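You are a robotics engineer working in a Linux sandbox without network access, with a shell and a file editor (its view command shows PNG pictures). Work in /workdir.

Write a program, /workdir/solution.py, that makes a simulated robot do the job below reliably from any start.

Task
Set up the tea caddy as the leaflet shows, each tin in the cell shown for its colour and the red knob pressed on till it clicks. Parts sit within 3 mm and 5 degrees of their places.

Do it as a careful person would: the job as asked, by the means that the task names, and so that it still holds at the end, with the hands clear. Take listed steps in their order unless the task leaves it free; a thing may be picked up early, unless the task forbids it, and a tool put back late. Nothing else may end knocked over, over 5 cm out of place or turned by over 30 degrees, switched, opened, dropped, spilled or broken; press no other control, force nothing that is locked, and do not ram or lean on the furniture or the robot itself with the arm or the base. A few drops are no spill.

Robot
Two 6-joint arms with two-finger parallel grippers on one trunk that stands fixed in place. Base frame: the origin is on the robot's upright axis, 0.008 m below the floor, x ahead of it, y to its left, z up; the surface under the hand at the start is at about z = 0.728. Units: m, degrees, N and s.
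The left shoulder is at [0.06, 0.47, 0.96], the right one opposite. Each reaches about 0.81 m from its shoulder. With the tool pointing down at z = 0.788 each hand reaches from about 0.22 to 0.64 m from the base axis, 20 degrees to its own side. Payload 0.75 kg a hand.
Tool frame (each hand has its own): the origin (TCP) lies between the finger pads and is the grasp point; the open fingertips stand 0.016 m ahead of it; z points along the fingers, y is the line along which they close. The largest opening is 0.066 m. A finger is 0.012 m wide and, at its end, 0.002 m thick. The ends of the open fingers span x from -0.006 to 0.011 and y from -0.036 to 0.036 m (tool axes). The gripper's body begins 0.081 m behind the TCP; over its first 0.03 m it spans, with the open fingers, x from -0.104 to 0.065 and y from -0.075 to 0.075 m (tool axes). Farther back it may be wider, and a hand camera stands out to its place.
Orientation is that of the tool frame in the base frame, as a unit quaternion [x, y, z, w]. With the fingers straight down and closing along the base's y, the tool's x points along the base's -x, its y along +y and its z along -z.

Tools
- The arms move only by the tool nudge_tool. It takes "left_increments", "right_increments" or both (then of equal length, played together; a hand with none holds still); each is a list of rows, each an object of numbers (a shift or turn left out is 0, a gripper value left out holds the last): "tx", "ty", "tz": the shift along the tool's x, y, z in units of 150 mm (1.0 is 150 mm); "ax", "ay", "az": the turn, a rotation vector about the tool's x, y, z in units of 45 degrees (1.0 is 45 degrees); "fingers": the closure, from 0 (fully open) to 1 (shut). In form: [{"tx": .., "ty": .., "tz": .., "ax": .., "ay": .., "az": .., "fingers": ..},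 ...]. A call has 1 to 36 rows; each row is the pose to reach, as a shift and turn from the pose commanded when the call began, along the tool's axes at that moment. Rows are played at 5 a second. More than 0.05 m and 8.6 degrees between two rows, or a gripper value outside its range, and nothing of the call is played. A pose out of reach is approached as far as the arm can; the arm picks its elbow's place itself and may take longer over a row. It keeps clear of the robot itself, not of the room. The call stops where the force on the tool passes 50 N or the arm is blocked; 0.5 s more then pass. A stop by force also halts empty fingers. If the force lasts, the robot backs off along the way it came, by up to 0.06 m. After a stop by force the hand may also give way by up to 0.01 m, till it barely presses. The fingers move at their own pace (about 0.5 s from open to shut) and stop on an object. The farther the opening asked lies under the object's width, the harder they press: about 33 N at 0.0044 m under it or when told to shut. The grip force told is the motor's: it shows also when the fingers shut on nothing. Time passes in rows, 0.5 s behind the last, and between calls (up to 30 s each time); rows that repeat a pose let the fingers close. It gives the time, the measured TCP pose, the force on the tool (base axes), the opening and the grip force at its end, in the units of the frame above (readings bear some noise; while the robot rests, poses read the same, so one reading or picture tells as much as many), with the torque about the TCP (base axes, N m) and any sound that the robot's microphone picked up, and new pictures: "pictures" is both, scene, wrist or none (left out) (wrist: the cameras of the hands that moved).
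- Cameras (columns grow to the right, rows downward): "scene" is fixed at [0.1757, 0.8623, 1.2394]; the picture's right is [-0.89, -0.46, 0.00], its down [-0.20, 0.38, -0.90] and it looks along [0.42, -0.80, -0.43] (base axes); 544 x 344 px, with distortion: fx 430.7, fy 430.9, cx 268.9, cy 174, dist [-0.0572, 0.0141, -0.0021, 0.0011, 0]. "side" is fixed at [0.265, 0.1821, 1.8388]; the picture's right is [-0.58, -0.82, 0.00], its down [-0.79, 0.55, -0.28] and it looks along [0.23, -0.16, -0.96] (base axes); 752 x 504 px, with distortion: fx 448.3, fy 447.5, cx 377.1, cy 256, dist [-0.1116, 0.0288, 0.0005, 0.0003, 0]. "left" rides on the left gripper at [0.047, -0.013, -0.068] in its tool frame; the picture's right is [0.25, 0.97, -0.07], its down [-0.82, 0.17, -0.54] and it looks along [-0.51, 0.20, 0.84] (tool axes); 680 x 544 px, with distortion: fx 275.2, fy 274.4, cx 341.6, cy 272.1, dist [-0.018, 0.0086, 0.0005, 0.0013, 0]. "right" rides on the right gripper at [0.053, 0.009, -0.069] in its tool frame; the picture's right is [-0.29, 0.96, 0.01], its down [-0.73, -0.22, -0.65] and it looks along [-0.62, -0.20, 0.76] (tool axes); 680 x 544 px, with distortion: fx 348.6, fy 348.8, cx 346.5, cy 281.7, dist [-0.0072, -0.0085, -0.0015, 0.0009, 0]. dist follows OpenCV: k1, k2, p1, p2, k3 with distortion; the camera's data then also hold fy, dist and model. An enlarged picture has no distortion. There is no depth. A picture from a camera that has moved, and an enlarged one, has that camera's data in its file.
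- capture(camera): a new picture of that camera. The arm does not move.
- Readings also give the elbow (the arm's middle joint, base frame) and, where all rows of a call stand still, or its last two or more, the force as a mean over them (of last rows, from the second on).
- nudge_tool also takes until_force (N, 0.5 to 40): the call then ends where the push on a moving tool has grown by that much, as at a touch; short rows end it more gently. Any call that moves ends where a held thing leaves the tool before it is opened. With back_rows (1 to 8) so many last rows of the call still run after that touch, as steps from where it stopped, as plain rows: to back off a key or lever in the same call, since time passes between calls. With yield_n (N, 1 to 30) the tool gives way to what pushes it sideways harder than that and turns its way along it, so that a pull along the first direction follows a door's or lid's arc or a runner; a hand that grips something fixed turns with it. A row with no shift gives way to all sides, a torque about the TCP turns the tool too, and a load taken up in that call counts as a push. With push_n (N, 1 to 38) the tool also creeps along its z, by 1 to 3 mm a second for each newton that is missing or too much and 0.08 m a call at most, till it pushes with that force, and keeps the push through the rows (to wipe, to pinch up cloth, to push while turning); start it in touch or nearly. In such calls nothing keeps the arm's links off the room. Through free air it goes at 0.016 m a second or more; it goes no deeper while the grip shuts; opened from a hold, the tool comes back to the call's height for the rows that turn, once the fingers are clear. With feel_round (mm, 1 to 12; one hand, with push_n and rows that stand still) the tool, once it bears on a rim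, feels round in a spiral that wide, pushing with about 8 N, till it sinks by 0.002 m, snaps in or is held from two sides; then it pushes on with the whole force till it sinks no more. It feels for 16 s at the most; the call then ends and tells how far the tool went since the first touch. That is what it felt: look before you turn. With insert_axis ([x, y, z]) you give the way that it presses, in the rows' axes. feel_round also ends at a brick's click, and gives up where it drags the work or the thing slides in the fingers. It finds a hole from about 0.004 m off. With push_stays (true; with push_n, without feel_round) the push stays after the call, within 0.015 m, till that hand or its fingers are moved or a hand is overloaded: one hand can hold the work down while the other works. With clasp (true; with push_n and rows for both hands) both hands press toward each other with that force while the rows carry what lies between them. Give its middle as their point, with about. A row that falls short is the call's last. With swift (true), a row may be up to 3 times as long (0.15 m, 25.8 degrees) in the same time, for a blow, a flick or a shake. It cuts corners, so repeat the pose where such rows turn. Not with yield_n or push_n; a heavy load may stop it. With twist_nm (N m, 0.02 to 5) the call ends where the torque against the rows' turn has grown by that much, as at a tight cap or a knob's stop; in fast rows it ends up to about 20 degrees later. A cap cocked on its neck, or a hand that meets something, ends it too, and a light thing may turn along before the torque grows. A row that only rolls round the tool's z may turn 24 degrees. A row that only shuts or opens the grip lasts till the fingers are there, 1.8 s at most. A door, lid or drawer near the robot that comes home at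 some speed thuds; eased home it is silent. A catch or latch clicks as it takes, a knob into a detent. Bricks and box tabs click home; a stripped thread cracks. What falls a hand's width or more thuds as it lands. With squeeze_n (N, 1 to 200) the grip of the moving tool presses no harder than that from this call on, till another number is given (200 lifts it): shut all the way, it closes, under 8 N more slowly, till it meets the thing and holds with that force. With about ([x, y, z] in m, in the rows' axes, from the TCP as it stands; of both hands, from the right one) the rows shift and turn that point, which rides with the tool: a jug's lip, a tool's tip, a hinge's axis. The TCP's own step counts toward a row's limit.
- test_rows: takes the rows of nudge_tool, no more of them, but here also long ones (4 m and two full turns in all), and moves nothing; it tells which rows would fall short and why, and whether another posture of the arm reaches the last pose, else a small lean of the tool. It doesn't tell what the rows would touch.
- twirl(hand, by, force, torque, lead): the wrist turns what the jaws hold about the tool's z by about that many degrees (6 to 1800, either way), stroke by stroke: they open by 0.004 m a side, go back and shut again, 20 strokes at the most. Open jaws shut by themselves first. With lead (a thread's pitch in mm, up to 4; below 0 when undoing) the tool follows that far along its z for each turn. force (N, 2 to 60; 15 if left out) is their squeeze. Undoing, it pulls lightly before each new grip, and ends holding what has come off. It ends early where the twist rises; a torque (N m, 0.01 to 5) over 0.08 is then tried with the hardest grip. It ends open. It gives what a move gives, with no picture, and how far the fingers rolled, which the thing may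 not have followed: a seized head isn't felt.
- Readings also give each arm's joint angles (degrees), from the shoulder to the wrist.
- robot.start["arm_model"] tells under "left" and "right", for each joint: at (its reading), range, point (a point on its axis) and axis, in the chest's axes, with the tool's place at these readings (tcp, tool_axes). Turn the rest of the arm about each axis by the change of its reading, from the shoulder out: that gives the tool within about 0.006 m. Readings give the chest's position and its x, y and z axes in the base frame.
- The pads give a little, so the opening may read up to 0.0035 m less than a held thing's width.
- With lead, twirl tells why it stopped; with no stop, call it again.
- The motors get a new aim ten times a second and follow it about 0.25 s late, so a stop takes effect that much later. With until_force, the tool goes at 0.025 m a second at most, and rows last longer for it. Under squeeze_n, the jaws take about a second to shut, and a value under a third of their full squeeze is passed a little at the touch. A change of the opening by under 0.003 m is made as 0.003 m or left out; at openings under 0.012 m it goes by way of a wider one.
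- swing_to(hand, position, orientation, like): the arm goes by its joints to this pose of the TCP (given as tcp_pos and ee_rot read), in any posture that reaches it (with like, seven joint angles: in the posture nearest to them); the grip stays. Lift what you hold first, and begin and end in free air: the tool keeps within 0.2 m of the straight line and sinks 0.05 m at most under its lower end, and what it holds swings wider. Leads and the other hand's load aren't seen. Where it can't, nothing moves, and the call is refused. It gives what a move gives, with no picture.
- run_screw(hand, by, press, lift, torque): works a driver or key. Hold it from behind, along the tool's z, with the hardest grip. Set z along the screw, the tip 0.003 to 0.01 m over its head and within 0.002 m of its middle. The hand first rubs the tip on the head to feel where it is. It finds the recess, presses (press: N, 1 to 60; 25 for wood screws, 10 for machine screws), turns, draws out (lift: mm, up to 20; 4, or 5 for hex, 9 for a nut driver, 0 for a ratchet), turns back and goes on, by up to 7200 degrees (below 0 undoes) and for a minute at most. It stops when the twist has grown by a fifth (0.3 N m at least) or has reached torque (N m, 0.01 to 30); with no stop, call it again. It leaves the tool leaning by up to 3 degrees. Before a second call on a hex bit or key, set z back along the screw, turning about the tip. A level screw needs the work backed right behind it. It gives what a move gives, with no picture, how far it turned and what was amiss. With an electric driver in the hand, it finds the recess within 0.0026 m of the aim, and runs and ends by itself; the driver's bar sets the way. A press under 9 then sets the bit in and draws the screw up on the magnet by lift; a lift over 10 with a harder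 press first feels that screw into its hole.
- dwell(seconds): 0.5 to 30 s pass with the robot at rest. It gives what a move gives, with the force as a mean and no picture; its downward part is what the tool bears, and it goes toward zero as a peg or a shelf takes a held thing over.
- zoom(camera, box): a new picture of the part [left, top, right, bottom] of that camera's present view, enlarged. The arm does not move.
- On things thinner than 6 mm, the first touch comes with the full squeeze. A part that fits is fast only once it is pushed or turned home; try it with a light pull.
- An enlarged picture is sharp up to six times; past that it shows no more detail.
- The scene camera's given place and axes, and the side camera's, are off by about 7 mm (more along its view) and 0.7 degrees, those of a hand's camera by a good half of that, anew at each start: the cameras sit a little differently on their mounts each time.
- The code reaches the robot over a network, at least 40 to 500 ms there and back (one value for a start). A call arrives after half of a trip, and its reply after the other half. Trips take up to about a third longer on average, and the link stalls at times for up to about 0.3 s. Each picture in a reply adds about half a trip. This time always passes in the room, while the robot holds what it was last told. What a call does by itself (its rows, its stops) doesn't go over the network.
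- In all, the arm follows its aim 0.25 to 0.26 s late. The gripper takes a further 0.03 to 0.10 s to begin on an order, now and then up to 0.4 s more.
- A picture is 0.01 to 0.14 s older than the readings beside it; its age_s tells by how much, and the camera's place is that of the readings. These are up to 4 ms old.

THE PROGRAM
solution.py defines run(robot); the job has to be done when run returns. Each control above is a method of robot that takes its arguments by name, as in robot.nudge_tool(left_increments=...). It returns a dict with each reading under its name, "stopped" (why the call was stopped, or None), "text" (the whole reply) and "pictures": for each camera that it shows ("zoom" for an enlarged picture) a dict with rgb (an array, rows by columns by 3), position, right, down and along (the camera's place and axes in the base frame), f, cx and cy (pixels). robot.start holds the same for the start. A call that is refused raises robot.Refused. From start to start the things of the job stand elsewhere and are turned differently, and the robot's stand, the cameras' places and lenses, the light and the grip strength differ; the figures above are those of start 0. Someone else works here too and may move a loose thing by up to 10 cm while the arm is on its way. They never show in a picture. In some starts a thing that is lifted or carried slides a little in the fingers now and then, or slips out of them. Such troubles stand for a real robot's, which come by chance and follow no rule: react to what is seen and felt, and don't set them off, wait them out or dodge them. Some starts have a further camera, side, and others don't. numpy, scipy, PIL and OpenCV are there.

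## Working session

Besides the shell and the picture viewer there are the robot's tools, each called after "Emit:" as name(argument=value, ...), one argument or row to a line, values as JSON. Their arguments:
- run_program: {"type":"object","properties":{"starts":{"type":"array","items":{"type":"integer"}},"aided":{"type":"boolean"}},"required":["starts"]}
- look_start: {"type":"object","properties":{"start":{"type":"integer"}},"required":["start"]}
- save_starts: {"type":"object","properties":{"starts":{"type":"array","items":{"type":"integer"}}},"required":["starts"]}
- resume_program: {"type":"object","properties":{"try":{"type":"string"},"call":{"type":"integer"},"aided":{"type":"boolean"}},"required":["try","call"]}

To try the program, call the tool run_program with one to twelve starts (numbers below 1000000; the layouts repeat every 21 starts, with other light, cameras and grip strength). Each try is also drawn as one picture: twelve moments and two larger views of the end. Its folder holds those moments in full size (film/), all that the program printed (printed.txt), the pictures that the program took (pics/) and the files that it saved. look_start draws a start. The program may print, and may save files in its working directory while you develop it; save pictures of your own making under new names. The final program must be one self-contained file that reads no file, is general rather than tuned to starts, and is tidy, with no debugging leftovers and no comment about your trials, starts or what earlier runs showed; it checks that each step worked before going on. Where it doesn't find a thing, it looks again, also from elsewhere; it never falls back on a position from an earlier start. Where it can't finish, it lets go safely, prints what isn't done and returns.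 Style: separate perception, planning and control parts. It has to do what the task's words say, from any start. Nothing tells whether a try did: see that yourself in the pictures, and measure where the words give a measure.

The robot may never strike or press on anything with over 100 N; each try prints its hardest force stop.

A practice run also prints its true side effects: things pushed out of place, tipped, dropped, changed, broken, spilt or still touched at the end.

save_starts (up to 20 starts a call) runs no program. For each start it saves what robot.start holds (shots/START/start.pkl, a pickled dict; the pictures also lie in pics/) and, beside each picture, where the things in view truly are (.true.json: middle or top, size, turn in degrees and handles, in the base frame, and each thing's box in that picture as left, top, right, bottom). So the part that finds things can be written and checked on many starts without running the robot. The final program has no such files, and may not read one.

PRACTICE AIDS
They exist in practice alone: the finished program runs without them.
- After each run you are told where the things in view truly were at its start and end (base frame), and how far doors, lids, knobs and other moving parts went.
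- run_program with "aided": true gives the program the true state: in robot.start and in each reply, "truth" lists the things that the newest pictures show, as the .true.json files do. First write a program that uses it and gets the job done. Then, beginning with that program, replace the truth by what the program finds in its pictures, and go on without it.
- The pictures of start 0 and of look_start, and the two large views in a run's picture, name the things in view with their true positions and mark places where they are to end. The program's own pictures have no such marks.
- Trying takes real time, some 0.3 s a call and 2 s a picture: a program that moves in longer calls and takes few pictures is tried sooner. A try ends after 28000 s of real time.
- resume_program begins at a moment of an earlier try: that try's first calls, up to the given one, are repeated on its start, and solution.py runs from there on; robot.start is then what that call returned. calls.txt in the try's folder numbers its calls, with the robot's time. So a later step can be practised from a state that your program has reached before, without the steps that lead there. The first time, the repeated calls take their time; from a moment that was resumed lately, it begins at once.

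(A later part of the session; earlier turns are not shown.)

```bash
cd /workdir && cat src/h_planning.py
```

```text
# =============================================================================
# Planning: grips, viewpoints and routes that keep clear of everything
# =============================================================================

class Obstacles:
    def __init__(self, bodies, floor):
        self.bodies, self.floor = bodies, floor
        self.skins = [body.outside(body.shape.skin) for body in bodies]
        self.lo, self.hi = (np.reshape([f(skin, axis=0) for skin in self.skins], (-1, 3)) for f in (np.min, np.max))

    def gap(self, bodies, most):
        """The least distance between the bodies and the obstacles, counted up to `most`."""
        for body in bodies:
            skin = body.outside(body.shape.skin)
            lo, hi = skin.min(0) - most, skin.max(0) + most
            most = min(most, skin[:, 2].min() - self.floor)
            for k in np.flatnonzero(np.all((self.lo < hi) & (self.hi > lo), axis=1)):
                mine = skin[np.all((skin > self.lo[k] - most) & (skin < self.hi[k] + most), axis=1)]
                theirs = self.skins[k][np.all((self.skins[k] > lo) & (self.skins[k] < hi), axis=1)]
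                most = min(self.bodies[k].distance(mine).min(initial=most), body.distance(theirs).min(initial=most))
                if most < -2 * MM:
                    return float(most)
        return float(most)


def pinch(point, azimuth, lean):
    """The tool's pose when it pinches a point from above, leaning along the azimuth."""
    R = turn(Z * azimuth * DEG) @ turn(Y * (180 - lean) * DEG)
    return pose(R, point - R @ PINCH)


def spun(T, count=24):
    return [T @ pose(turn(Z * 2 * np.pi * k / count)) for k in range(count)]


class Station:
    """Where a part is taken or left: its equally good poses, the hand's way out, and the fingers' opening."""

    def __init__(self, poses, way_out, width, ignore=(), crowd=()):
        self.poses, self.way_out, self.width, self.ignore, self.crowd = poses, way_out, width, ignore, crowd


class Planner:
    def __init__(self, world, arms):
        self.world, self.arms = world, arms
        self.variety, self.dice = 0, np.random.default_rng(0)

    def whim(self):
        """A random extra cost, so that a choice that has failed repeatedly isn't made again."""
        return self.variety * self.dice.random()

    def obstacles(self, arm=None, ignore=(), crowd=()):
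        """All things but those in this arm's hand."""
        bodies = [b for b in self.world.known if b not in ignore and not (arm and b.rides_on(arm.tool))]
        return Obstacles([*bodies, *crowd, self.world.trunk], self.world.table)

    def other_arm(self, arm):
        return Obstacles([body for other in self.arms if other is not arm for body in other.bodies], 0)

    @staticmethod
    def ghost(arm, T, width=None):
        return Limb(arm.chain, arm.chain.readings_for(T), arm.width if width is None else width)

    def _best_stand(self, arm, grip, station, obstacles, bound):
        """The cheapest of a station's poses for this grip, if one costs less than the bound."""
        options = []
        for T in station.poses:
            strain = arm.chain.strain(T @ grip)
            if strain <= 1:
                strain = max(strain, arm.chain.strain(shift(station.way_out) @ T @ grip))
            if strain <= 1:
                options.append((0.5 * strain ** 2 + 0.03 * abs(arm.chain.solve(T @ grip)[5])
                                + 0.3 * (1 + (T @ grip)[2, 2]), T))
        best = None
        for cost, T in sorted(options, key=lambda option: option[0]):
            if cost >= bound:
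                break
            gap = 10 * MM
            for share in (0, 0.4, 1):
                gap = obstacles.gap(self.ghost(arm, shift(share * station.way_out) @ T @ grip, station.width).outer, gap)
                total = cost + ((10 * MM - gap) / (6 * MM)) ** 3 if gap > -2 * MM else np.inf
                if total >= bound:
                    break
            else:
                bound, best = total, T
        return bound, best

    def choose(self, arm, part, grips, stations, bound=20.0):
        """The best of the (cost, grip) pairs: its whole cost, the grip and the part's pose at each station."""
        obstacles = [self.obstacles(None, (part, *station.ignore), station.crowd) for station in stations]
        best = None
        for cost, grip in sorted(((cost + self.whim(), grip) for cost, grip in grips), key=lambda option: option[0]):
            poses = []
            while cost < bound and len(poses) < len(stations):
                more, T = self._best_stand(arm, grip, stations[len(poses)], obstacles[len(poses)], bound - cost)
                cost = np.inf if T is None else cost + more
                poses.append(T)
            if cost < bound:
                bound, best = cost, (cost, grip, poses)
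        return best

    def _waypoints(self, chain, corners):
        """Joint readings, a row apart, along straight lines in joint space."""
        path = [corners[0]]
        for a, b in zip(corners, corners[1:]):
            poses = [chain.forward(q) for q in np.linspace(a, b, 7)]
            steps = np.array([difference(A, B) for A, B in zip(poses, poses[1:])])
            rows = max(6 * np.linalg.norm(steps[:, :3], axis=1).max() / 0.03,
                       6 * np.linalg.norm(steps[:, 3:], axis=1).max() / (6.5 * DEG), np.abs(b - a).max() / (8 * DEG))
            path += list(np.linspace(a, b, int(np.ceil(rows - 0.01)) + 1)[1:])
        return path

    def route(self, arm, goal, width=None):
        """A path to the goal: straight if that is free, else raised and drawn in toward the shoulder."""
        chain, obstacles, other = arm.chain, self.obstacles(arm), self.other_arm(arm)
        ghost = Limb(chain, arm.q, max(arm.width, width or 0))
        load = [b.copy_at(b.local, ghost.tool) for b in self.world.known if b.parent is arm.tool]

        def gap(q):
            ghost.q = q
            ghost.place()
            return obstacles.gap(load + ghost.outer, other.gap(load + ghost.outer, 50 * MM) / 2)

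        def lifted(q, rise, draw):
            T = shift(rise * Z) @ chain.forward(q)
            w = chain.wrist(T)
            out = min(max(norm(w[:2]) - draw, min(norm(w[:2]), 0.3)), np.sqrt(max(REACH ** 2 - w[2] ** 2, 0.04)))
            q = chain.solve(shift((out / norm(w[:2]) - 1) * w * (1, 1, 0)) @ T)
            return np.clip(q, chain.limits[:, 0] + 4 * DEG, chain.limits[:, 1] - 4 * DEG)

        start, end, floor = arm.q, chain.readings_for(goal), self.world.floor
        rising = bool(self.world.missing) and min(arm.tool.p[2], goal[2, 3]) < floor + 40 * MM
        obstacles.floor = self.world.table if rising else floor
        ends = [(chain.forward(q)[:3, 3], gap(q) - 2 * MM) for q in (start, end)]
        if ends[1][1] < -3 * MM:
            return None
        top = max(p[2] for p, _ in ends)
        legs = [(start, ends[0][0], 0.4), (start, ends[0][0], 1), (end, ends[1][0], 1), (end, ends[1][0], 0.4)]
        ways = [[lifted(q, share * max(top + rise - p[2], 0), draw * (share == 1)) for q, p, share in legs]
                for draw in (0, 0.12) for rise in (-0.12, -0.06, 0, 0.04, 0.08, 0.13, 0.2) if top + rise > floor]
        best, most, least = None, -np.inf, min(5 * MM, *(g for _, g in ends))
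        for corners in ways if rising else [[], *ways]:
            path, spare = self._waypoints(chain, [start, *corners, end]), 0
            for q in path[1:-1]:
                found = gap(q)
                need = min(22 * MM, *(g + 0.15 * norm(ghost.tool.p - p) for p, g in ends))
                spare = min(spare, found - need)
                if spare <= most or found < least:
                    break
            else:
                best, most = path[1:] or path, spare
                if spare == 0:
                    break
        return best

    def ways_apart(self, arm):
        """Short straight moves through free room that widen the gap between the arms, the best first."""
        obstacles, other, options = self.obstacles(arm), self.other_arm(arm), []
        room, gap = obstacles.gap(arm.outer, 10 * MM) - MM, other.gap(arm.outer, 50 * MM)
        for way in itertools.product((-1, 0, 1), (-1, 0, 1), (0.2, 1)):
            goal = shift(50 * MM * unit(np.array(way))) @ arm.tool.T
            ghosts = [self.ghost(arm, between(arm.tool.T, goal, share)).outer for share in (0.3, 1)]
            gain = sum(other.gap(ghost, 0.1) - gap for ghost in ghosts)
            if gap < 45 * MM and gain > 0 and arm.chain.strain(goal) < 1 and obstacles.gap(sum(ghosts, []), 10 * MM) > room:
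                options.append((gain, goal[:3, 3] - arm.tool.p))
        return [way for _, way in sorted(options, key=lambda option: -option[0])]

    @staticmethod
    def gaze(chain, eye, target, roll):
        """The tool's pose with its camera at eye and the target just beyond the fingertips in the picture."""
        sight, wanted = unit(PINCH + 11 * MM * X - chain.mount[:3, 3]), unit(np.subtract(target, eye))
        out = np.subtract(eye, chain.shoulder)
        R = turn(Z * (np.arctan2(out[1], out[0]) + roll * DEG)) @ turn(Y * np.pi)
        R = turn(unit(np.cross(R @ sight, wanted)) * np.arccos(np.clip(R @ sight @ wanted, -1, 1))) @ R
        return pose(R, eye - R @ chain.mount[:3, 3])

    def viewpoints(self, arm, points, distance, elevation, crowd=(), ignore=(), along=None):
        """Tool poses from which this arm sees the points, the best first.

        crowd: bodies that will be near. along: a line along which to look, if that can be done.
        """
        chain, target = arm.chain, points.mean(0)
        things = [b for b in [*self.world.known, self.world.trunk, *crowd] if b not in ignore and not b.rides_on(arm.tool)]
        obstacles, options = Obstacles(things, self.world.floor), []
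        for azimuth, rise, far in itertools.product(range(0, 360, 20), (-12, 0, 12, 24), (1, 1.25, 1.6)):
            eye = target + far * distance * turn(Z * azimuth * DEG) @ turn(-Y * (elevation + rise) * DEG) @ X
            if norm(eye - chain.shoulder) > REACH + 0.12:
                continue
            cost = 4 * np.mean(first_hits(eye, points, things)[0] < 1) + abs(rise) / 24 + 2 * (far - 1) + 2 * self.whim()
            if along is not None:
                cost += 6 * max(0.65 - abs(unit(eye - target) @ along), 0)
            for roll in range(-120, 121, 40):
                T = self.gaze(chain, eye, target, roll)
                if chain.strain(T) < 0.7:
                    options.append((cost + 0.25 * np.abs(chain.solve(T) - arm.q).max(), T))
        for _, T in sorted(options, key=lambda option: option[0]):
            if obstacles.gap(self.ghost(arm, T, OPENING).outer, 40 * MM) > 35 * MM:
                yield T


# Camera places (left arm; mirrored for the right), points looked at, the hand's roll and opening.
SURVEY = [((0.36, 0.42, 1.20), (0.50, 0.38), 0, 66), ((0.48, 0.34, 1.20), (0.62, 0.28), 70, 66),
          ((0.46, 0.24, 1.12), (0.60, 0.02), -50, 48), ((0.39, 0.14, 1.10), (0.62, 0.00), 30, 66),
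          ((0.32, 0.08, 1.08), (0.62, 0.00), 80, 30), ((0.27, 0.22, 1.21), (0.48, 0.04), -10, 66),
          ((0.30, 0.30, 1.08), (0.62, 0.02), 0, 48)]


def work_place(planner, caddy):
    """A pose of the caddy in which both hands can work on it from above, and for which little has to be cleared."""
    world, small, places = planner.world, planner.world.small, []
    rest = planner.obstacles(ignore=[*world.group(caddy), *small, world.rod, *(arm.held for arm in planner.arms)])
    rest.floor, rod = 0, Obstacles([world.rod] * (world.rod.parent is None), 0)
    for x, y, yaw in itertools.product(np.arange(0.265, 0.34, 0.01), np.arange(-0.02, 0.07, 0.02), (-100, -90, -80)):
        ghost = caddy.copy_at(pose(turn(Z * yaw * DEG), (x, y, world.table)))
        gap = rest.gap([ghost], 50 * MM)
        near = [b for b in small if ghost.distance(b.outside(b.shape.skin)).min() < 20 * MM]
        if gap > 8 * MM:
            gap = rod.gap([ghost], gap)
            places.append((((50 * MM - gap) / (20 * MM)) ** 2 + 20 * (gap < 8 * MM) + len(near) + ((y - 0.02) / 0.04) ** 2
                           + ((x - 0.29) / 0.04) ** 2 + abs(yaw + 90) / 20, ghost.T))
    return min(places, key=lambda place: place[0], default=(0, caddy.T))[1]


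def plan_carry(planner, caddy, goal, room):
    """The caddy's poses on a way over all things, and each hand's grip; None if a hand can't manage."""
    obstacles = planner.obstacles(ignore=planner.world.group(caddy))

    def height(T):
        clear = (h for h in np.arange(20, 130, 5) * MM if obstacles.gap([caddy.copy_at(shift(h * Z) @ T)], room + MM) > room)
        return next(clear, 130 * MM)

    flat = [between(caddy.T, goal, share) for share in np.linspace(0, 1, 12)]
    heights, grips = list(map(height, flat[1:-1])), {}
    way = [shift(max(heights[max(k - 3, 0):k + 2]) * Z) @ T for k, T in enumerate(flat)]
    for arm in planner.arms:
        bound = 20.0
        for cost, grip in post_grips(caddy, -arm.chain.side):
            thickness = (POST if abs(grip[0, 1]) > 0.5 else 43.8) * MM * caddy.scale
            ends = [Station([T], -55 * MM * (T @ grip)[:3, 2], min(thickness + 24 * MM, OPENING)) for T in (caddy.T, goal)]
            joints = np.array([arm.chain.solve(T @ grip) for T in way])
            if np.abs(np.diff(joints, axis=0)).max() < 25 * DEG:
                plan = planner.choose(arm, caddy, [(cost, grip)], ends + [Station([T], 0 * Z, thickness) for T in way[::2]], bound)
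                if plan:
                    bound, grips[arm] = plan[0], (grip, ends[0], thickness)
    return (way, grips) if len(grips) == 2 else None


def plan_drawing(planner, body, awkwardness):
    """A one-handed slide through free room to where the body's awkwardness (m) is least."""
    obstacles = planner.obstacles(ignore=planner.world.group(body))
    obstacles.floor, options = 0, []
    for x, y, yaw in itertools.product(np.arange(-0.12, 0.13, 0.02), np.arange(-0.12, 0.13, 0.02), (-20, -10, 0, 10, 20)):
        ghost = body.copy_at(pose(turn(Z * yaw * DEG), body.middle + (x, y, 0)) @ shift(-body.middle) @ body.T)
        if over_table(ghost.outside(body.shape.vertices) - 0.05 * X).all():
            options.append((awkwardness(ghost) + 0.1 * np.hypot(x, y) + abs(yaw) * MM, ghost.T))
    room = min(obstacles.gap([body], 12 * MM) - 2 * MM, 10 * MM)
    for _, goal in sorted(options, key=lambda option: option[0]):
        if obstacles.gap([body.copy_at(between(body.T, goal, share)) for share in (1, 0.75, 0.5, 0.25)], 12 * MM) > room:
            with contextlib.suppress(Trouble):
                return plan_slide(planner, planner.arms, body, goal)
    raise Trouble(f"the hands can't reach the {body.name}")


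def plan_drawing_near(planner, caddy):
    """A slide after which both hands reach the caddy's posts better."""
    return plan_drawing(planner, caddy, lambda ghost: max(
        norm(ghost.at(-arm.chain.side * LENGTH, 0, HOLE) - arm.chain.shoulder) for arm in planner.arms))


def plan_drawing_clear(planner, rod):
    """A slide that brings the middle of a fallen rod out into the open, within the right hand's reach."""
    others = np.vstack(planner.obstacles(ignore=[rod]).skins)[:, :2]

    def awkwardness(ghost):
        room = np.linalg.norm(others - ghost.middle[:2], axis=1).min()
        return 2 * max(0.1 - room, 0) + max(abs(norm(ghost.middle - planner.arms[1].chain.shoulder) - 0.5) - 0.1, 0)

    return plan_drawing(planner, rod, awkwardness)


def post_grips(caddy, end):
    x = end * (LENGTH + POST / 2) * MM * caddy.scale
    return [((lean / 35) ** 2 + 0.3 * (azimuth % 180 == 0), pinch(np.array([x, 0, 118 * MM * caddy.scale]), azimuth, lean))
            for azimuth in (0, 90, 180, 270) for lean in range(-70, 71, 7)]


def grips_on(part):
    """The ways to hold a part, as pairs of a cost and the tool's pose in the part's frame."""
    top = part.shape.vertices[:, 2].max() * part.scale
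    if part.shape in (TIN, KNOB):
        depth = (18 if part.shape is TIN else 11) * MM
        if part.upright:
            outermost = [(6.5, pinch((top - 0.7 * depth) * Z - np.sign(lean) * thickness_of(part) / 6 * X, 0, lean))
                         for lean in (-91, -84, -70, -63, 63, 70, 84, 91)]
            return [((lean / 35) ** 2, pinch((top - depth) * Z, 0, lean)) for lean in range(-84, 85, 7)] + outermost
        return [(abs(lean) / 90, pinch(np.interp(abs(lean), (70, 110), (top - depth, depth)) * Z, 0, lean))
                for lean in range(-175, 180, 10)]
    places = {SHORT: (-19, 19, -30, 30, -40, 40), LONG: (-19, 19, -30, 30), CARD: (0, -25, 25)}[part.shape]
    return [(abs(x) / 40 + (lean / 30) ** 2 + 0.2 * (x * np.cos(azimuth * DEG) < 0),
             pinch(np.array([x * MM, 0, top - 14 * MM]), azimuth, lean))
            for x in places for azimuth in (0, 180) for lean in range(-56, 57, 8)]


def edge_grips(plate):
    """Grips across the height of a divider that lies flat."""
    return [(abs(x) / 40 + (lean / 30) ** 2, pose(turn(X * np.pi / 2), (plate.shape.centre + x * MM * X) * plate.scale)
             @ pinch(np.zeros(3), azimuth, lean))
            for x in (-24, 24, -42, 42) for azimuth in (0, 180) for lean in range(-48, 49, 8) if plate.shape is not CARD]


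def thickness_of(part, grip=pose()):
    """What lies between the pads, with the tool at this pose in the part's frame."""
    plate = DIVIDER_HEIGHT if abs(grip[2, 1]) > 0.7 else PLATE
    size = {TIN: 2 * TIN_RADIUS, KNOB: 2 * KNOB_RADIUS, ROD: 2 * ROD_RADIUS, RACK: 12, CADDY: 10}.get(part.shape, plate)
    return size * MM * part.scale


def twins(part, T):
    """The poses in which a part looks the same as at T."""
    return spun(T, 24 if isinstance(part.shape, Turned) else 1 if part.shape is CARD else 2)


def source_of(part):
    rise, room = {LONG: (85, 8), TIN: (45, 22), KNOB: (45, 24), ROD: (45, 20)}.get(part.shape, (40, 8))
    if part.parent is not None and part.parent.shape is CADDY:
        rise, room = 65, 8
    return Station(twins(part, part.T), rise * MM * Z, min(thickness_of(part) + room * MM, OPENING))


class Move:
    """A planned pick and place."""

    def __init__(self, arm, part, stations, plan):
        self.arm, self.part, self.source, self.target = arm, part, stations[0], stations[-1]
        self.cost, self.grip, self.poses = plan


def plan_move(planner, arm, part, target, bound=20.0, grips=None):
    """A move of the part to the target; a part that is in the hand keeps its grip."""
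    if arm.held is part:
        stations, grips = [target], [(0, inverse(part.local))]
    else:
        stations, grips = [source_of(part), target], grips or grips_on(part)
    plan = planner.choose(arm, part, grips, stations, bound)
    return plan and Move(arm, part, stations, plan)


def plan_lift(planner, arm, plate):
    """Any grip by which a fallen plate can be lifted."""
    upside_down = [(cost + 1, plate.flipped(pose()) @ grip) for cost, grip in grips_on(plate)]
    moves = []
    for grips in (grips_on(plate) + upside_down, edge_grips(plate)):
        if grips:
            stations = [Station(spun(plate.T, 2), 50 * MM * Z, min(thickness_of(plate, grips[0][1]) + 16 * MM, OPENING))]
            plan = planner.choose(arm, plate, grips, stations)
            moves += [Move(arm, plate, stations, plan)] if plan else []
    if not moves:
        raise Trouble(f"no grip for the {plate.name}")
    return min(moves, key=lambda move: move.cost)


def plan_exchange(planner, giver, taker, target):
    """The taker's move with the giver's plate, from a pose in the air between the arms to the target."""
    plate, best = giver.held, None
    obstacles = planner.obstacles(ignore=[plate])
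    for rise, yaw, roll in itertools.product((0.2, 0.27), range(0, 360, 30), (-45, 45, -65, 65, -25, 25, -85, 85)):
        T = pose(turn(Z * yaw * DEG) @ turn(X * roll * DEG), (0.45, 0, planner.world.table + rise)) @ shift(-plate.shape.centre)
        if giver.chain.strain(T @ inverse(plate.local)) < 0.8:
            offering = planner.ghost(giver, T @ inverse(plate.local), min(giver.width + 16 * MM, OPENING))
            if obstacles.gap([plate.copy_at(T), *offering.outer], 25 * MM) > 20 * MM:
                stations = [Station([T], 45 * MM * T[:3, 2], 24 * MM, crowd=offering.bodies), target]
                plan = planner.choose(taker, plate, grips_on(plate), stations, best.cost if best else 20)
                best = Move(taker, plate, stations, plan) if plan else best
    if best is None:
        raise Trouble(f"the hands can't pass the {plate.name}")
    return best


def free_spots(planner, part, arms, avoid=()):
    """Places on the table that these arms reach and that leave room round the part, the best first."""
    world = planner.world
    grid = np.array([(x, y, world.table + 15 * MM) for x in np.arange(0.3, 0.63, 0.02) for y in np.arange(-0.5, 0.5, 0.02)])
    others = [b for b in [*world.known, *avoid] if b is not part and b.parent is None]
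    room = np.min([np.linalg.norm((grid[:, None] - b.outside(b.shape.skin))[..., :2], axis=2).min(1) for b in others], axis=0)
    reach = np.max([np.linalg.norm((grid - arm.chain.shoulder)[:, :2], axis=1) for arm in arms], axis=0)
    cost = (np.maximum(0.1 - room, 0) / 0.03) ** 2 + (np.maximum(np.abs(reach - 0.46) - 0.08, 0) / 0.05) ** 2
    cost += np.linalg.norm(grid - part.p, axis=1) + 100 * (room < 0.045)
    while cost.min() < 100:
        spot = grid[np.argmin(cost)]
        yield shift((*spot[:2], world.table))
        cost += 100 * (np.linalg.norm(grid - spot, axis=1) < 0.05)


def plan_laying(planner, arm, avoid=()):
    """The tool's pose in which its load, as it is held now, touches the table and nothing else."""
    part, obstacles = arm.held, planner.obstacles(arm, crowd=avoid)
    low, obstacles.floor = part.outside(part.shape.vertices)[:, 2].min(), planner.world.table - 6 * MM
    for spot in free_spots(planner, part, [arm], avoid):
        way = shift(spot[:3, 3] - (*part.middle[:2], low))
        goal = way @ arm.tool.T
        if arm.chain.strain(goal) < 1 and obstacles.gap([part.copy_at(way @ part.T), *planner.ghost(arm, goal).outer], 6 * MM) > 5 * MM:
            return goal
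    return None


def parking_moves(planner, arm, part, arms, avoid=(), count=6):
    """Moves that stand the part on a free spot; failing that, a fallen part is laid there with its top toward the arm."""
    width = min(thickness_of(part) + 20 * MM, OPENING)
    laid = shift(thickness_of(part) / 2 * Z) @ LYING @ shift(-part.shape.centre * part.scale)
    for turns in [()] if part.upright else [(), (-30, 0, 30), (-90, -60, 60, 90), (-150, -120, 120, 150, 180)]:
        for spot in itertools.islice(free_spots(planner, part, arms, avoid), count):
            toward = np.arctan2(*(arm.chain.shoulder - spot[:3, 3])[1::-1])
            poses = [T for yaw in turns for T in spun(spot @ pose(turn(Z * (toward + yaw * DEG))) @ laid)]
            move = plan_move(planner, arm, part, Station(poses or spun(spot), 45 * MM * Z, width), 9 if part.upright else 12)
            if move:
                yield move


def plan_handover(planner, giver, taker, part, target):
    """The giver's move to the spot from which the taker can best bring the part to the target."""
    def cost(move):
        stand = part.T, part.parent
        part.put(move.poses[-1])
        onward = plan_move(planner, taker, part, target, 10)
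        part.put(*stand)
        return move.cost + 2 * onward.cost if onward else np.inf

    return min(parking_moves(planner, giver, part, planner.arms, count=14), key=cost, default=None)


def plan_access(planner, arm, part, arms, avoid=()):
    """A move that parks the part, or else one of the loose things that keep the hand from it."""
    small = [b for b in planner.world.small if b is not part and not arm.held]
    lane = [part.copy_at(shift(part.p + far * unit((arm.chain.shoulder - part.p) * (1, 1, 0))))
            for far in (0, 0.06, 0.12, 0.18)]
    move = next(parking_moves(planner, arm, part, arms, avoid), None)
    for other in sorted(small, key=lambda b: norm(b.p - lane[1].p))[:3]:
        move = move or next(parking_moves(planner, arm, other, [arm], [*avoid, *lane]), None)
    if move is None:
        raise Trouble(f"the {arm.name} hand can't get at the {part.name}")
    return move


def plan_slide(planner, arms, body, goal):
    """A grip on the rod, a rail of the rack, or a wall or post of the caddy, by which it can be slid to the goal."""
    if body.shape is ROD:
        holds = [((0, 0, z), Z) for z in range(40, 310, 22)]
    elif body.shape is RACK:
        holds = [((x, y, 16), Y) for x in (-35, 35) for y in (-60, -20, 20, 60)]
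    else:
        holds = [((x, y, RIM - 14), X) for x in (-97, -32, 32, 97) for y in (5 - WIDTH, WIDTH - 5) if y < 0 or abs(x) > 70]
        holds += [((end * (LENGTH + POST / 2), 0, 108), Y) for end in (-1, 1)]
    holds = [(body.at(*point), np.arctan2(*(body.T[:3, :3] @ along)[1::-1]) / DEG) for point, along in holds]
    grips = [((lean / 35) ** 2 + norm((point - body.middle)[:2]) / 0.04, inverse(body.T) @ pinch(point, azimuth + half, lean))
             for point, azimuth in holds for half in (0, 180) for lean in range(-64, 65, 8)]
    stations = [Station([body.T], 45 * MM * Z, 30 * MM), Station([goal], 45 * MM * Z, 30 * MM, planner.world.group(body))]
    moves = [Move(arm, body, stations, plan) for arm in arms for plan in [planner.choose(arm, body, grips, stations)] if plan]
    if not moves:
        raise Trouble(f"no grip on the {body.name}")
    return min(moves, key=lambda move: move.cost)


def nearer_rack(planner, arm, rack, plate, target):
    """The nearest pose of the rack from which the hand can take this plate."""
    stand = rack.T
    for far in np.arange(0.02, 0.15, 0.01):
        goal = shift(far * unit((arm.chain.shoulder - plate.p) * (1, 1, 0))) @ stand
        rack.put(goal)
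        move = plan_move(planner, arm, plate, target, 8)
        easy = move and arm.chain.strain(shift(move.source.way_out) @ move.poses[0] @ move.grip) < 0.8
        rack.put(stand)
        if easy:
            return goal
    raise Trouble(f"no grip for the {plate.name}")


def rod_seat(caddy, out=0.0):
    """The rod's pose in the caddy when it is drawn out by so many nominal mm."""
    return pose(turn(-Y * np.pi / 2), np.array([LENGTH + POST + ROD_HEAD + out, 0, HOLE]) * MM * caddy.scale)


def plan_threading(planner, caddy, rod):
    """The right hand's move through the first post, if still needed, and the left hand's through the second."""
    left, right = planner.arms

    def grips(z, sign):
        return [(((lean - 22) / 15) ** 2, pinch(z * MM * rod.scale * Z, 0, side * (90 + sign * lean)))
                for side in (-1, 1) for lean in range(8, 44, 7)]

    def out(distance):
        return distance * MM * caddy.scale * caddy.T[:3, 0]

    width = thickness_of(rod) + 20 * MM
    for hold in [rod.inside(apply(right.tool.T, PINCH))[2] / MM] if right.held else (122, 140, 105, 158):
        halfway = hold - ROD_HEAD + 28
        target = Station(spun(caddy.T @ rod_seat(caddy, halfway)), out(ROD_LENGTH + 10 - halfway), width)
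        through = not right.held and (planner.world.rod_to_go or np.inf) < halfway + 40
        first = None if through else plan_move(planner, right, rod, target, grips=grips(hold, 1))
        if first or through:
            crowd = planner.ghost(right, first.poses[-1] @ first.grip, width).bodies if first else []
            stations = [Station(spun(caddy.T @ rod_seat(caddy)), out(halfway), width, crowd=crowd)]
            plan = planner.choose(left, rod, grips(ROD_LENGTH - 68, -1), stations)
            if plan:
                return first, Move(left, rod, stations, plan)
    return None


def plan_rod_home(planner, caddy, rod):
    """The left hand's move that takes the rod home along its axis, without spinning it."""
    home = caddy.T @ rod_seat(caddy)
    home = home @ pose(turn(Z * yaw_of(inverse(home) @ rod.T)))
    return Move(planner.arms[0], rod, [Station([home], 0 * Z, thickness_of(rod) + 20 * MM)], (0, inverse(rod.local), [home]))


def pressing_room():
    """A pressing hand's aim lies nearer to the trunk than the hand, and the robot keeps that aim off its trunk."""
    return [Body("trunk", TRUNK, "grey", shift(35 * MM * X))]


def plan_touch(planner, arm, part, z, facing):
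    """How the fingertips get onto the end face of a round part that lies at z and faces up or down its axis."""
    point = (z * part.scale + facing * 2.2) * MM * Z
    grips = [((lean / 20) ** 2, pinch(point, 0, 90 - 90 * facing + lean)) for lean in range(-40, 41, 10)]
    stations = [Station(spun(part.T), facing * 35 * MM * part.T[:3, 2], 8 * MM, crowd=pressing_room())]
    plan = planner.choose(arm, part, grips, stations)
    if plan is None:
        raise Trouble(f"the {arm.name} hand can't press on the {part.name}")
    return Move(arm, part, stations, plan)
```

```bash
cd /workdir && cat src/k_job.py
```

```text
# =============================================================================
# The job
# =============================================================================

ATTEMPTS = 10
FAULTS = (Trouble, ValueError, LookupError, cv2.error)   # a degenerate picture or fit counts as trouble too


class Job(Skills):
    def __init__(self, robot):
        super().__init__(robot)
        self.shots, self.surveyed, self.order, self.bench, self.rack_home = [], False, None, None, None

    # ---- getting to know the scene ----

    def survey(self):
        """Look over the table with both hands; each further survey adds pictures from other places."""
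        world, again = self.world, len(self.shots) // (2 * len(SURVEY))
        aside = 0.05 * bool(again) * turn(Z * 2.1 * again) @ X
        for arm in self.arms:
            self.rig.reset_aim(arm)
        for arm in sorted(self.arms, key=lambda a: -a.tool.p[2]):
            self.retire(arm)
        for arm in self.arms:
            for eye, target, roll, width in SURVEY:
                self.look_from(arm, eye + aside / 2, target + 2 * aside[:2], roll, width * MM)
                self.shots.append(self.eyes.shot(arm))
            self.retire(arm)
        shots = self.shots[-4 * len(SURVEY):]
        if world.caddy.lost:
            for arm in self.arms:
                calibrate_mount(arm.chain, [shot for shot in shots if shot.limb.chain is arm.chain])
            calibrate_arms([arm.chain for arm in self.arms], shots, world)
        for arm in self.arms:
            arm.place()
        readings = [order for order in (read_leaflet(shot.view, world) for shot in shots) if order]
        self.order = max(readings, key=readings.count, default=self.order)
        find_lost(Search([shot.view for shot in shots], world), world)
        if world.missing or not self.order:
            raise Trouble(f"the {world.missing[0].name if world.missing else 'leaflet'} isn't found")
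        self.shots, self.surveyed = [], True

    # ---- keeping the caddy within reach ----

    def clear_bench(self):
        """Stand aside the tins and the knob where they would be too close to the caddy, and lay the rod aside."""
        ghost, rod, parked = self.world.caddy.copy_at(self.bench), self.world.rod, []
        if rod.parent is None and ghost.distance(rod.outside(ROD.skin)).min() < 6 * MM:
            self.pick(plan_slide(self.planner, self.arms, rod, shift(45 * MM * Z) @ rod.T))
            self.lay_down(self.holder_of(rod), [ghost])
        for _ in range(8):
            near = [b for b in self.world.small if b not in parked and ghost.distance(b.outside(b.shape.skin)).min() < 35 * MM]
            if not near:
                return
            arm = self.hand_for(near[0])
            if arm.held:
                self.lay_down(arm, [ghost])
            move = plan_access(self.planner, arm, near[0], [arm], [ghost])
            self.park(move)
            parked.append(move.part)
        raise Trouble("there is no room for the caddy")

    def users_of(self, part):
        """The hands that have to reach a parked part."""
        return list({self.hand_for(part), self.left}) if part is self.world.knob else [self.hand_for(part)]

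    def bring_caddy(self):
        """Both hands have to reach all of the caddy from above; bring it near, and back if it gets moved."""
        def on_bench():
            return self.bench is not None and np.all(np.abs(difference(self.bench, caddy.T)) < spreads((20, 20, 6), (3, 3, 9)))

        caddy = self.world.caddy
        for _ in range(4):
            if not on_bench():
                self.bench = work_place(self.planner, caddy)
            if on_bench():
                return
            self.clear_bench()
            free = [arm for arm in self.arms if not arm.held]
            plans = (plan_carry(self.planner, caddy, self.bench, room * MM) for room in (36, 25, 14) if len(free) == 2)
            plan = next(filter(None, plans), None)
            if plan:
                self.carry(caddy, *plan)
            elif len(free) == 2:
                self.slide(plan_drawing_near(self.planner, caddy))
            else:
                self.stand_back(self.rig.other(free[0]))
                self.slide(plan_slide(self.planner, free, caddy, self.bench))

    # ---- dividers, card and tins ----

    def align(self, arm, focus, optional=()):
        """Measure where the held part and the caddy are, with both cameras."""
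        self.check_hold(arm)
        views = self.eyes.views(arm) + self.eyes.views(self.rig.other(arm), focus)
        self.track_held(arm, views, {self.world.caddy: PUSHED}, optional)

    def post_watcher(self, move, focus):
        """Put the other hand's camera on the focus points, out of the way of the move and across its own camera's view."""
        hand = self.planner.ghost(move.arm, move.poses[-1] @ move.grip, move.target.width)
        if not self.watch(self.rig.other(move.arm), focus, crowd=move.arm.bodies + hand.bodies, ignore=[move.part],
                          along=hand.tool.T[:3, 1]):
            raise Trouble(f"no place from which to watch the {move.part.name}")

    def leave_seated(self, move, seat, spread):
        """Let go, back off and return how far the part sits from its seat, in the seat's axes."""
        arm, part, caddy = move.arm, move.part, self.world.caddy
        self.check_hold(arm)
        self.let_go(arm, move.target.width, caddy)
        part.local = seat
        self.move_by(arm, 45 * MM * Z)
        views = self.eyes.views(arm) + self.eyes.views(self.rig.other(arm), part.outside(part.shape.vertices))
        self.eyes.track(views, {caddy: PUSHED, part: spread}, least=0.3)
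        return difference(seat, part.local)

    def insert(self, arm, seat, depth, foot, focus):
        """Guide the held plate's foot into grooves whose mouths lie `depth` above its seat."""
        plate, caddy, rig = arm.held, self.world.caddy, self.rig

        def goal(rise):
            return caddy.T @ shift(rise * Z) @ seat @ inverse(plate.local)

        self.align(arm, focus)
        for slack in np.linspace(3, 5, 4) * MM:
            rig.settle(arm, goal(depth + 7 * MM), 2.5 * MM, apply(plate.local, foot))
            self.align(arm, focus)
            rig.settle(arm, goal(depth + 2.5 * MM), 1.1 * MM, apply(plate.local, foot))
            if rig.feed(arm, goal(-0.5 * MM), -Z, plate.local[:3, 3]) < slack:
                rig.relax(arm)
                self.align(arm, focus, [plate])
                if rig.feed(arm, goal(slack - MM), -Z, plate.local[:3, 3]) < slack:
                    return
        raise Trouble(f"the {plate.name} doesn't go in")

    def plan_plate(self, plate, target):
        """A move for a divider or the card; first the rack is drawn near, or a fallen one is passed from hand to hand."""
        arm, rack = self.hand_for(plate), self.world.rack
        move = plan_move(self.planner, arm, plate, target, 10)
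        if move is None and plate.parent is rack and plate.upright:
            self.rack_home = rack.T if self.rack_home is None else self.rack_home
            self.slide(plan_slide(self.planner, [arm], rack, nearer_rack(self.planner, arm, rack, plate, target)))
        move = move or plan_move(self.planner, arm, plate, target)
        if move is None:
            if not arm.held:
                self.pick(plan_lift(self.planner, arm, plate))
            move = plan_exchange(self.planner, arm, self.rig.other(arm), target)
            self.travel(arm, move.poses[0] @ inverse(plate.local))
            self.check_hold(arm)
            self.track_held(arm, self.eyes.views(arm), {})
            self.take_over(move.arm, move.grip, move.source)
        return move

    def slot_in(self, plate, seat):
        """Lower a divider or the card into its grooves."""
        caddy = self.world.caddy
        foot = np.outer((-1, 0, 1), X) * plate.shape.vertices[:, 0].max() * plate.scale

        def seated():
            return plate.parent is caddy and plate.upright and any(
                np.abs(apply(plate.local, foot) - apply(T, foot)).max() < 2.8 * MM for T in spun(seat, 2))

        if seated():
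            return
        depth = RIM * MM * caddy.scale - seat[2, 3]
        hover = ((POST_TOP if plate.shape is LONG else RIM) * caddy.scale + 12) * MM
        move = self.plan_plate(plate, Station(twins(plate, caddy.T @ seat), hover * Z, thickness_of(plate) + 8 * MM))
        seat = inverse(caddy.T) @ move.poses[-1]
        focus = apply(move.poses[-1], np.vstack([foot + (depth + rise * MM) * Z for rise in (3, 25)]))
        self.fetch(move)
        self.post_watcher(move, focus)
        self.insert(move.arm, seat, depth, foot, focus)
        if apply(twist(self.leave_seated(move, seat, SEATED)), foot)[:, 2].max() > 2.5 * MM:
            raise Trouble(f"the {plate.name} isn't down")

    def return_rack(self):
        rack = self.world.rack
        if self.rack_home is not None and norm(rack.p - self.rack_home[:3, 3]) > 25 * MM:
            self.slide(plan_slide(self.planner, [self.left], rack, self.rack_home))

    def plan_small(self, arm, part, target):
        """A move for a tin or the knob; things are first stood elsewhere if that gives a better grip."""
        for bound in (20,) * 4 if part.parent else (4, 8, 12, 20, 20):
            move = plan_move(self.planner, arm, part, target, bound)
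            if move:
                return move
            giver = self.hand_for(part)
            self.park(giver is not arm and plan_handover(self.planner, giver, arm, part, target)
                      or plan_access(self.planner, giver, part, self.users_of(part)))
        raise Trouble(f"no grip for the {part.name}")

    def off_middle(self, tin, cell):
        return norm(tin.local[:3, 3] - cell[:3, 3]) if tin.parent is self.world.caddy and tin.upright else np.inf

    def stand_in(self, tin, cell):
        """Stand a tin in its cell, and take it up again while it stands too far from the middle."""
        for within in (1.3, 1.5, 1.7, 1.9, 2.2):
            if self.off_middle(tin, cell) > within * MM:
                self.lower_tin(tin, cell)
        if self.off_middle(tin, cell) > 2.6 * MM:
            raise Trouble(f"the {tin.name} stands off the middle of its cell")

    def lower_tin(self, tin, cell):
        arm, caddy, rig = self.hand_for(tin), self.world.caddy, self.rig
        inside = self.off_middle(tin, cell) < 15 * MM
        target = Station(spun(caddy.T @ cell), (TIN_HEIGHT * tin.scale + 20) * MM * Z, thickness_of(tin) + 8 * MM)
        move = self.plan_small(arm, tin, target)
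        seat = inverse(caddy.T) @ move.poses[-1]
        focus = apply(move.poses[-1], corners((-18, -18, 55), (18, 18, TIN_HEIGHT)) * MM * tin.scale)

        def goal(rise):
            return shift(rise * Z) @ caddy.T @ seat @ inverse(tin.local)

        (self.pick if inside else self.fetch)(move)
        self.post_watcher(move, focus)
        if not inside:
            self.align(arm, focus)
            for rise in (target.way_out[2] - 5 * MM, RIM * MM):
                rig.settle(arm, goal(rise), 2.5 * MM, tin.local[:3, 3])
        rig.settle(arm, goal(7 * MM), 2.5 * MM, tin.local[:3, 3])
        self.align(arm, focus, [tin])
        for within in np.geomspace(0.8, 2, 9) * MM:
            rig.follow({arm: arm.line(goal(2 * MM))})
            if norm(difference(shift(2 * MM * Z) @ caddy.T @ seat, tin.T)[:3] * (1, 1, 0.5)) < within:
                break
        self.leave_seated(move, seat, IN_CELL)

    def check_tins(self, limits):
        """Measure all the tins, since later work may have shifted one; each round has its limit (mm)."""
        caddy, tins = self.world.caddy, [self.world.tins[colour] for colour in self.order]
        cells = dict(zip(tins, self.world.seats(TIN)))
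        for tin in sorted(tins, key=lambda tin: not self.holder_of(tin)):
            if self.off_middle(tin, cells[tin]) > 15 * MM:
                self.stand_in(tin, cells[tin])
        for limit in limits:
            lids = np.array([tin.at(0, 0, TIN_HEIGHT + 2) for tin in tins])
            for arm in self.arms:
                self.watch(arm, lids, 0.26, 50, self.rig.other(arm).bodies)
            self.eyes.track(self.eyes.views(self.left, lids) + self.eyes.views(self.right, lids),
                            {caddy: PUSHED, **dict.fromkeys(tins, 0.5 * IN_CELL)}, tins)
            shifted = [tin for tin in tins if self.off_middle(tin, cells[tin]) > limit * MM]
            for tin in shifted:
                self.stand_in(tin, cells[tin])
            if not shifted:
                return

    # ---- the handle ----

    def lead_through(self, move, face):
        """Lead the rod through the post whose near face lies at this x of the caddy.

        The caddy slides away when the rod catches, so each stretch is checked by eye.
        """
        arm, rod, caddy, rig = move.arm, move.part, self.world.caddy, self.rig
        seat, tip = inverse(caddy.T) @ move.poses[-1], ROD_LENGTH * MM * rod.scale * Z
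        depth, shoulder = face * MM * caddy.scale - apply(seat, tip)[0], (ROD_STUB + 3) * MM * rod.scale
        focus = caddy.outside(corners((face + 3, -10, HOLE - 10), (face + 40, 10, HOLE + 10)) * MM)

        def to_go():
            return (inverse(caddy.T) @ rod.T - seat)[0, 3]

        def goal(back):
            aside = min(catches // 2, 1.5) * MM * turn(X * 2.4 * catches) @ Z * (back > depth - shoulder - 10 * MM)
            return caddy.T @ shift(back * X + aside) @ seat @ inverse(rod.local)

        self.post_watcher(move, focus)
        self.align(arm, focus)
        for catches in range(8):
            if to_go() > depth:
                rig.settle(arm, goal(depth + 7 * MM), 2.5 * MM, apply(rod.local, tip))
                self.align(arm, focus)
            rig.settle(arm, goal(min(to_go() + 5 * MM, depth + 2.5 * MM)), 1.1 * MM, apply(rod.local, tip))
            aimed = to_go()
            while to_go() < aimed + 3.5 * MM:
                if to_go() < 3 * MM:
                    return
                aimed = depth - shoulder - 5 * MM if to_go() > depth - shoulder else to_go() - 60 * MM
                aimed = aimed if aimed > 6 * MM else -0.5 * MM
                rig.feed(arm, goal(aimed), -caddy.T[:3, 0], apply(rod.local, tip))
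                rig.relax(arm)
                self.align(arm, focus, [rod])
        raise Trouble("the rod doesn't go in")

    def plan_rod(self):
        """The two hands' moves with the rod; a fallen one is first drawn clear, and a badly held one laid down."""
        rod = self.world.rod
        for _ in range(4):
            moves = plan_threading(self.planner, self.world.caddy, rod)
            if moves:
                return moves
            if self.right.held:
                self.lay_down(self.right)
            elif self.world.rod_to_go is None:
                self.slide(plan_drawing_clear(self.planner, rod))
        raise Trouble("no grip for the rod")

    def thread_rod(self):
        """The right hand leads the rod through its post; the left takes it over and leads it through the other."""
        world, caddy, rod, left, right = self.world, self.world.caddy, self.world.rod, self.left, self.right
        if rod.parent is caddy and world.rod_to_go is not None and world.rod_to_go < 5:
            return
        if not left.held:
            first, second = self.plan_rod()
            if first:
                (self.fetch if world.rod_to_go is None else self.pick)(first)
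                right.exit = unit(first.target.way_out), (first.poses[-1] @ first.grip)[:3, 3] + first.target.way_out
                self.lead_through(first, LENGTH + POST)
            rod.local = rod.local @ pose(turn(Z * yaw_of(inverse(rod.T) @ second.poses[-1])))
            above = Station([rod.T], -45 * MM * (rod.T @ second.grip)[:3, 2], second.target.width)
            if right.held:
                self.take_over(left, second.grip, above)
            else:
                self.reach_for(left, rod, second.grip, above, LYING_ROUND)
                self.take(left, rod, second.grip)
                left.exit = None
        move = plan_rod_home(self.planner, caddy, rod)
        seat = inverse(caddy.T) @ move.poses[-1]
        self.lead_through(move, -LENGTH)
        self.leave_seated(move, seat, THREADED)

    def touch(self, arm, part, z, facing):
        """Bring the fingertips close to the end face of the rod or the knob."""
        move, rod = plan_touch(self.planner, arm, part, z, facing), self.world.rod
        grip = inverse(part.T) @ move.poses[0] @ move.grip
        self.hover(arm, part.T @ grip, move.source.way_out, OPENING)
        self.eyes.track(self.eyes.views(arm), {self.world.caddy: PUSHED, rod: THREADED}, [rod])
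        self.rig.grip({arm: move.source.width})
        self.rig.settle(arm, shift(0.1 * move.source.way_out) @ part.T @ grip, 1.5 * MM)
        return grip

    def slip_on(self, on_stub):
        """Feel lightly for the stub with the knob's bore; on_stub gives the tool's pose at a distance from home."""
        left, knob, rod, axis = self.left, self.world.knob, self.world.rod, self.world.rod.T[:3, 2]
        for misses in range(7):
            self.check_hold(left)
            self.track_held(left, self.eyes.views(left), {self.world.caddy: PUSHED, rod: THREADED}, [rod, knob], 0.3)
            aside = shift(min(misses // 2, 2) * MM * turn(axis * 2.4 * misses) @ Z)
            self.rig.settle(left, aside @ on_stub(15 * MM), 0.9 * MM, knob.local[:3, 3])
            if self.rig.feed(left, aside @ on_stub(4 * MM), -axis, knob.local[:3, 3], force=2.0, stride=4 * MM) < 3 * MM:
                return
            self.move_by(left, 14 * MM * axis)
        raise Trouble("the knob doesn't go onto the rod")

    def squeeze_handle(self, goals):
        """Press knob and rod together ever harder, until the knob clicks."""
        rig, axis = self.rig, self.world.rod.T[:3, 2]
        joints = {arm: arm.line(goal)[-1] for arm, goal in goals.items()}
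        try:
            for force in (0, 2, *range(4, 29, 3)):
                rig.ease({arm: arm.pressing_aim(-force * arm.chain.side * axis, q=q) for arm, q in joints.items()})
                if rig.clicks or rig.reply["left_force"] @ axis > 33:
                    break
        finally:
            rig.relax(*self.arms)

    def fit_knob(self):
        """The left hand presses the knob on while the right one backs the rod's head."""
        rig, left, right = self.rig, self.left, self.right
        caddy, knob, rod = self.world.caddy, self.world.knob, self.world.rod
        seat = shift((ROD_LENGTH - ROD_STUB) * MM * rod.scale * Z)

        def home():
            """The rod's pose when its head lies against the post."""
            return rod.T @ shift(difference(rod.local, rod_seat(caddy))[2] * Z)

        def on_stub(back):
            return home() @ shift(back * Z) @ seat @ inverse(knob.local)

        if knob.parent is not rod:
            target = Station(spun(home() @ seat), 50 * MM * rod.T[:3, 2], thickness_of(knob) + 16 * MM, crowd=pressing_room())
            move = self.plan_small(left, knob, target)
            seat = inverse(home()) @ move.poses[-1]
            focus = apply(move.poses[-1], corners((-14, -14, 2), (14, 14, 50)) * MM)
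            self.fetch(move)
            self.post_watcher(move, focus)
            self.align(left, focus)
            rig.settle(left, on_stub(32 * MM), 2 * MM, knob.local[:3, 3])
            self.align(left, focus)
            backing = self.touch(right, rod, 0, -1)
            rig.feed(right, home() @ shift(-MM * Z) @ backing, rod.T[:3, 2], force=1.5)
            rig.clicks = 0
            self.slip_on(on_stub)
            self.squeeze_handle({left: on_stub(3 * MM), right: home() @ backing})
            self.let_go(left, target.width, rod)
            knob.local = seat
        elif not rig.clicks:
            backing, pressing = self.touch(right, rod, 0, -1), self.touch(left, knob, KNOB_HEIGHT, 1)
            self.squeeze_handle({left: home() @ knob.local @ pressing, right: home() @ backing})
        for arm in self.arms:
            self.withdraw(arm)
        if not rig.clicks:
            self.eyes.track(self.eyes.views(left), {caddy: PUSHED, knob: THREADED})
            raise Trouble("the knob hasn't clicked")

    def clear_hands(self):
        for arm in self.arms:
            self.retire(arm)

    # ---- the order of the work, and what to do about trouble ----

    def steps(self):
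        """The steps in the leaflet's order: a description, the action and the part that it needs."""
        world = self.world
        shorts = sorted(world.shorts, key=lambda plate: norm(plate.p - self.left.chain.shoulder))
        plates = zip([*shorts, world.long, world.card], [*world.seats(SHORT), *world.seats(LONG), *world.seats(CARD)])
        tins = zip([world.tins[colour] for colour in self.order], world.seats(TIN))
        return [*((f"slot in the {plate.name}", partial(self.slot_in, plate, seat), plate) for plate, seat in plates),
                ("put the rack back", self.return_rack, None),
                *((f"stand the {tin.name} in its cell", partial(self.stand_in, tin, seat), tin) for tin, seat in tins),
                ("centre the tins", partial(self.check_tins, (1.8, 2.1, 2.4)), None),
                ("thread the rod", self.thread_rod, world.rod), ("press on the knob", self.fit_knob, world.knob),
                ("check the tins", partial(self.check_tins, (2.9,)), None), ("take the hands away", self.clear_hands, None)]

    def prepare(self, part):
        """Before work on a part, the hands hold nothing else, nor by a grip that keeps failing, and the caddy is near."""
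        for arm in self.arms:
            failing = self.planner.variety and part.shape in (TIN, KNOB)
            if arm.held and (arm.held is not part or failing or (part is self.world.knob and arm is self.right)):
                if arm.held.shape in (TIN, KNOB):
                    self.park(plan_access(self.planner, arm, arm.held, self.users_of(arm.held)))
                else:
                    self.lay_down(arm)
        if self.world.knob.parent is not self.world.rod and (part is self.world.knob or self.world.rod_to_go is None):
            self.bring_caddy()

    def recover(self, trouble, part):
        """Back out of the work and find out how things stand now."""
        if isinstance(trouble, Stopped):
            self.part_hands()
        for arm in sorted(self.arms, key=lambda arm: bool(arm.held)):
            if arm.held:
                with contextlib.suppress(Unseen):
                    self.check_hold(arm)
            self.withdraw(arm)
        if not self.surveyed:
            return
        for arm in self.arms if self.planner.variety else ():
            self.stand_back(arm)
        body = next(iter(self.world.missing), trouble.body if isinstance(trouble, Unseen) else part)
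        if body and not self.holder_of(body):
            self.review(body, isinstance(trouble, Unseen))

    def attempt(self, action, part=None):
        troubles = []
        while len(troubles) < ATTEMPTS:
            repeats = sum(str(trouble) == str(troubles[-1]) for trouble in troubles[:-1])
            self.planner.variety = min(repeats, 3)
            try:
                if troubles:
                    self.recover(troubles[-1], part)
                if part:
                    self.prepare(part)
                return action()
            except FAULTS as trouble:
                troubles.append(trouble)
                print(f"Trouble: {trouble}.")
        raise troubles[-1]

    def lay_down(self, arm, avoid=()):
        """Lower what the hand holds onto a free part of the table, and let go; a rod in a post is left there."""
        width = min(arm.width + 20 * MM, OPENING)
        self.withdraw(arm)
        goal = None if self.threading(arm) else plan_laying(self.planner, arm, avoid)
        if goal is not None:
            self.hover(arm, goal, 45 * MM * Z)
            self.rig.feed(arm, goal, -Z, force=2.0)
        self.let_go(arm, width)

    def give_up(self):
        for arm in self.arms:
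            with contextlib.suppress(*FAULTS):
                if arm.held:
                    self.lay_down(arm)
                self.retire(arm)

    def work(self):
        steps = [("find the parts and set up the caddy", self.survey, None)]
        try:
            self.attempt(self.survey)
            steps = self.steps()
            while steps:
                self.attempt(*steps[0][1:])
                steps.pop(0)
            print("The caddy is set up, and the knob has clicked.")
        except FAULTS as trouble:
            self.give_up()
            print(f"Stopped because {trouble}. Not done: {', '.join(name for name, _, _ in steps)}.")


def run(robot):
    Job(robot).work()
```

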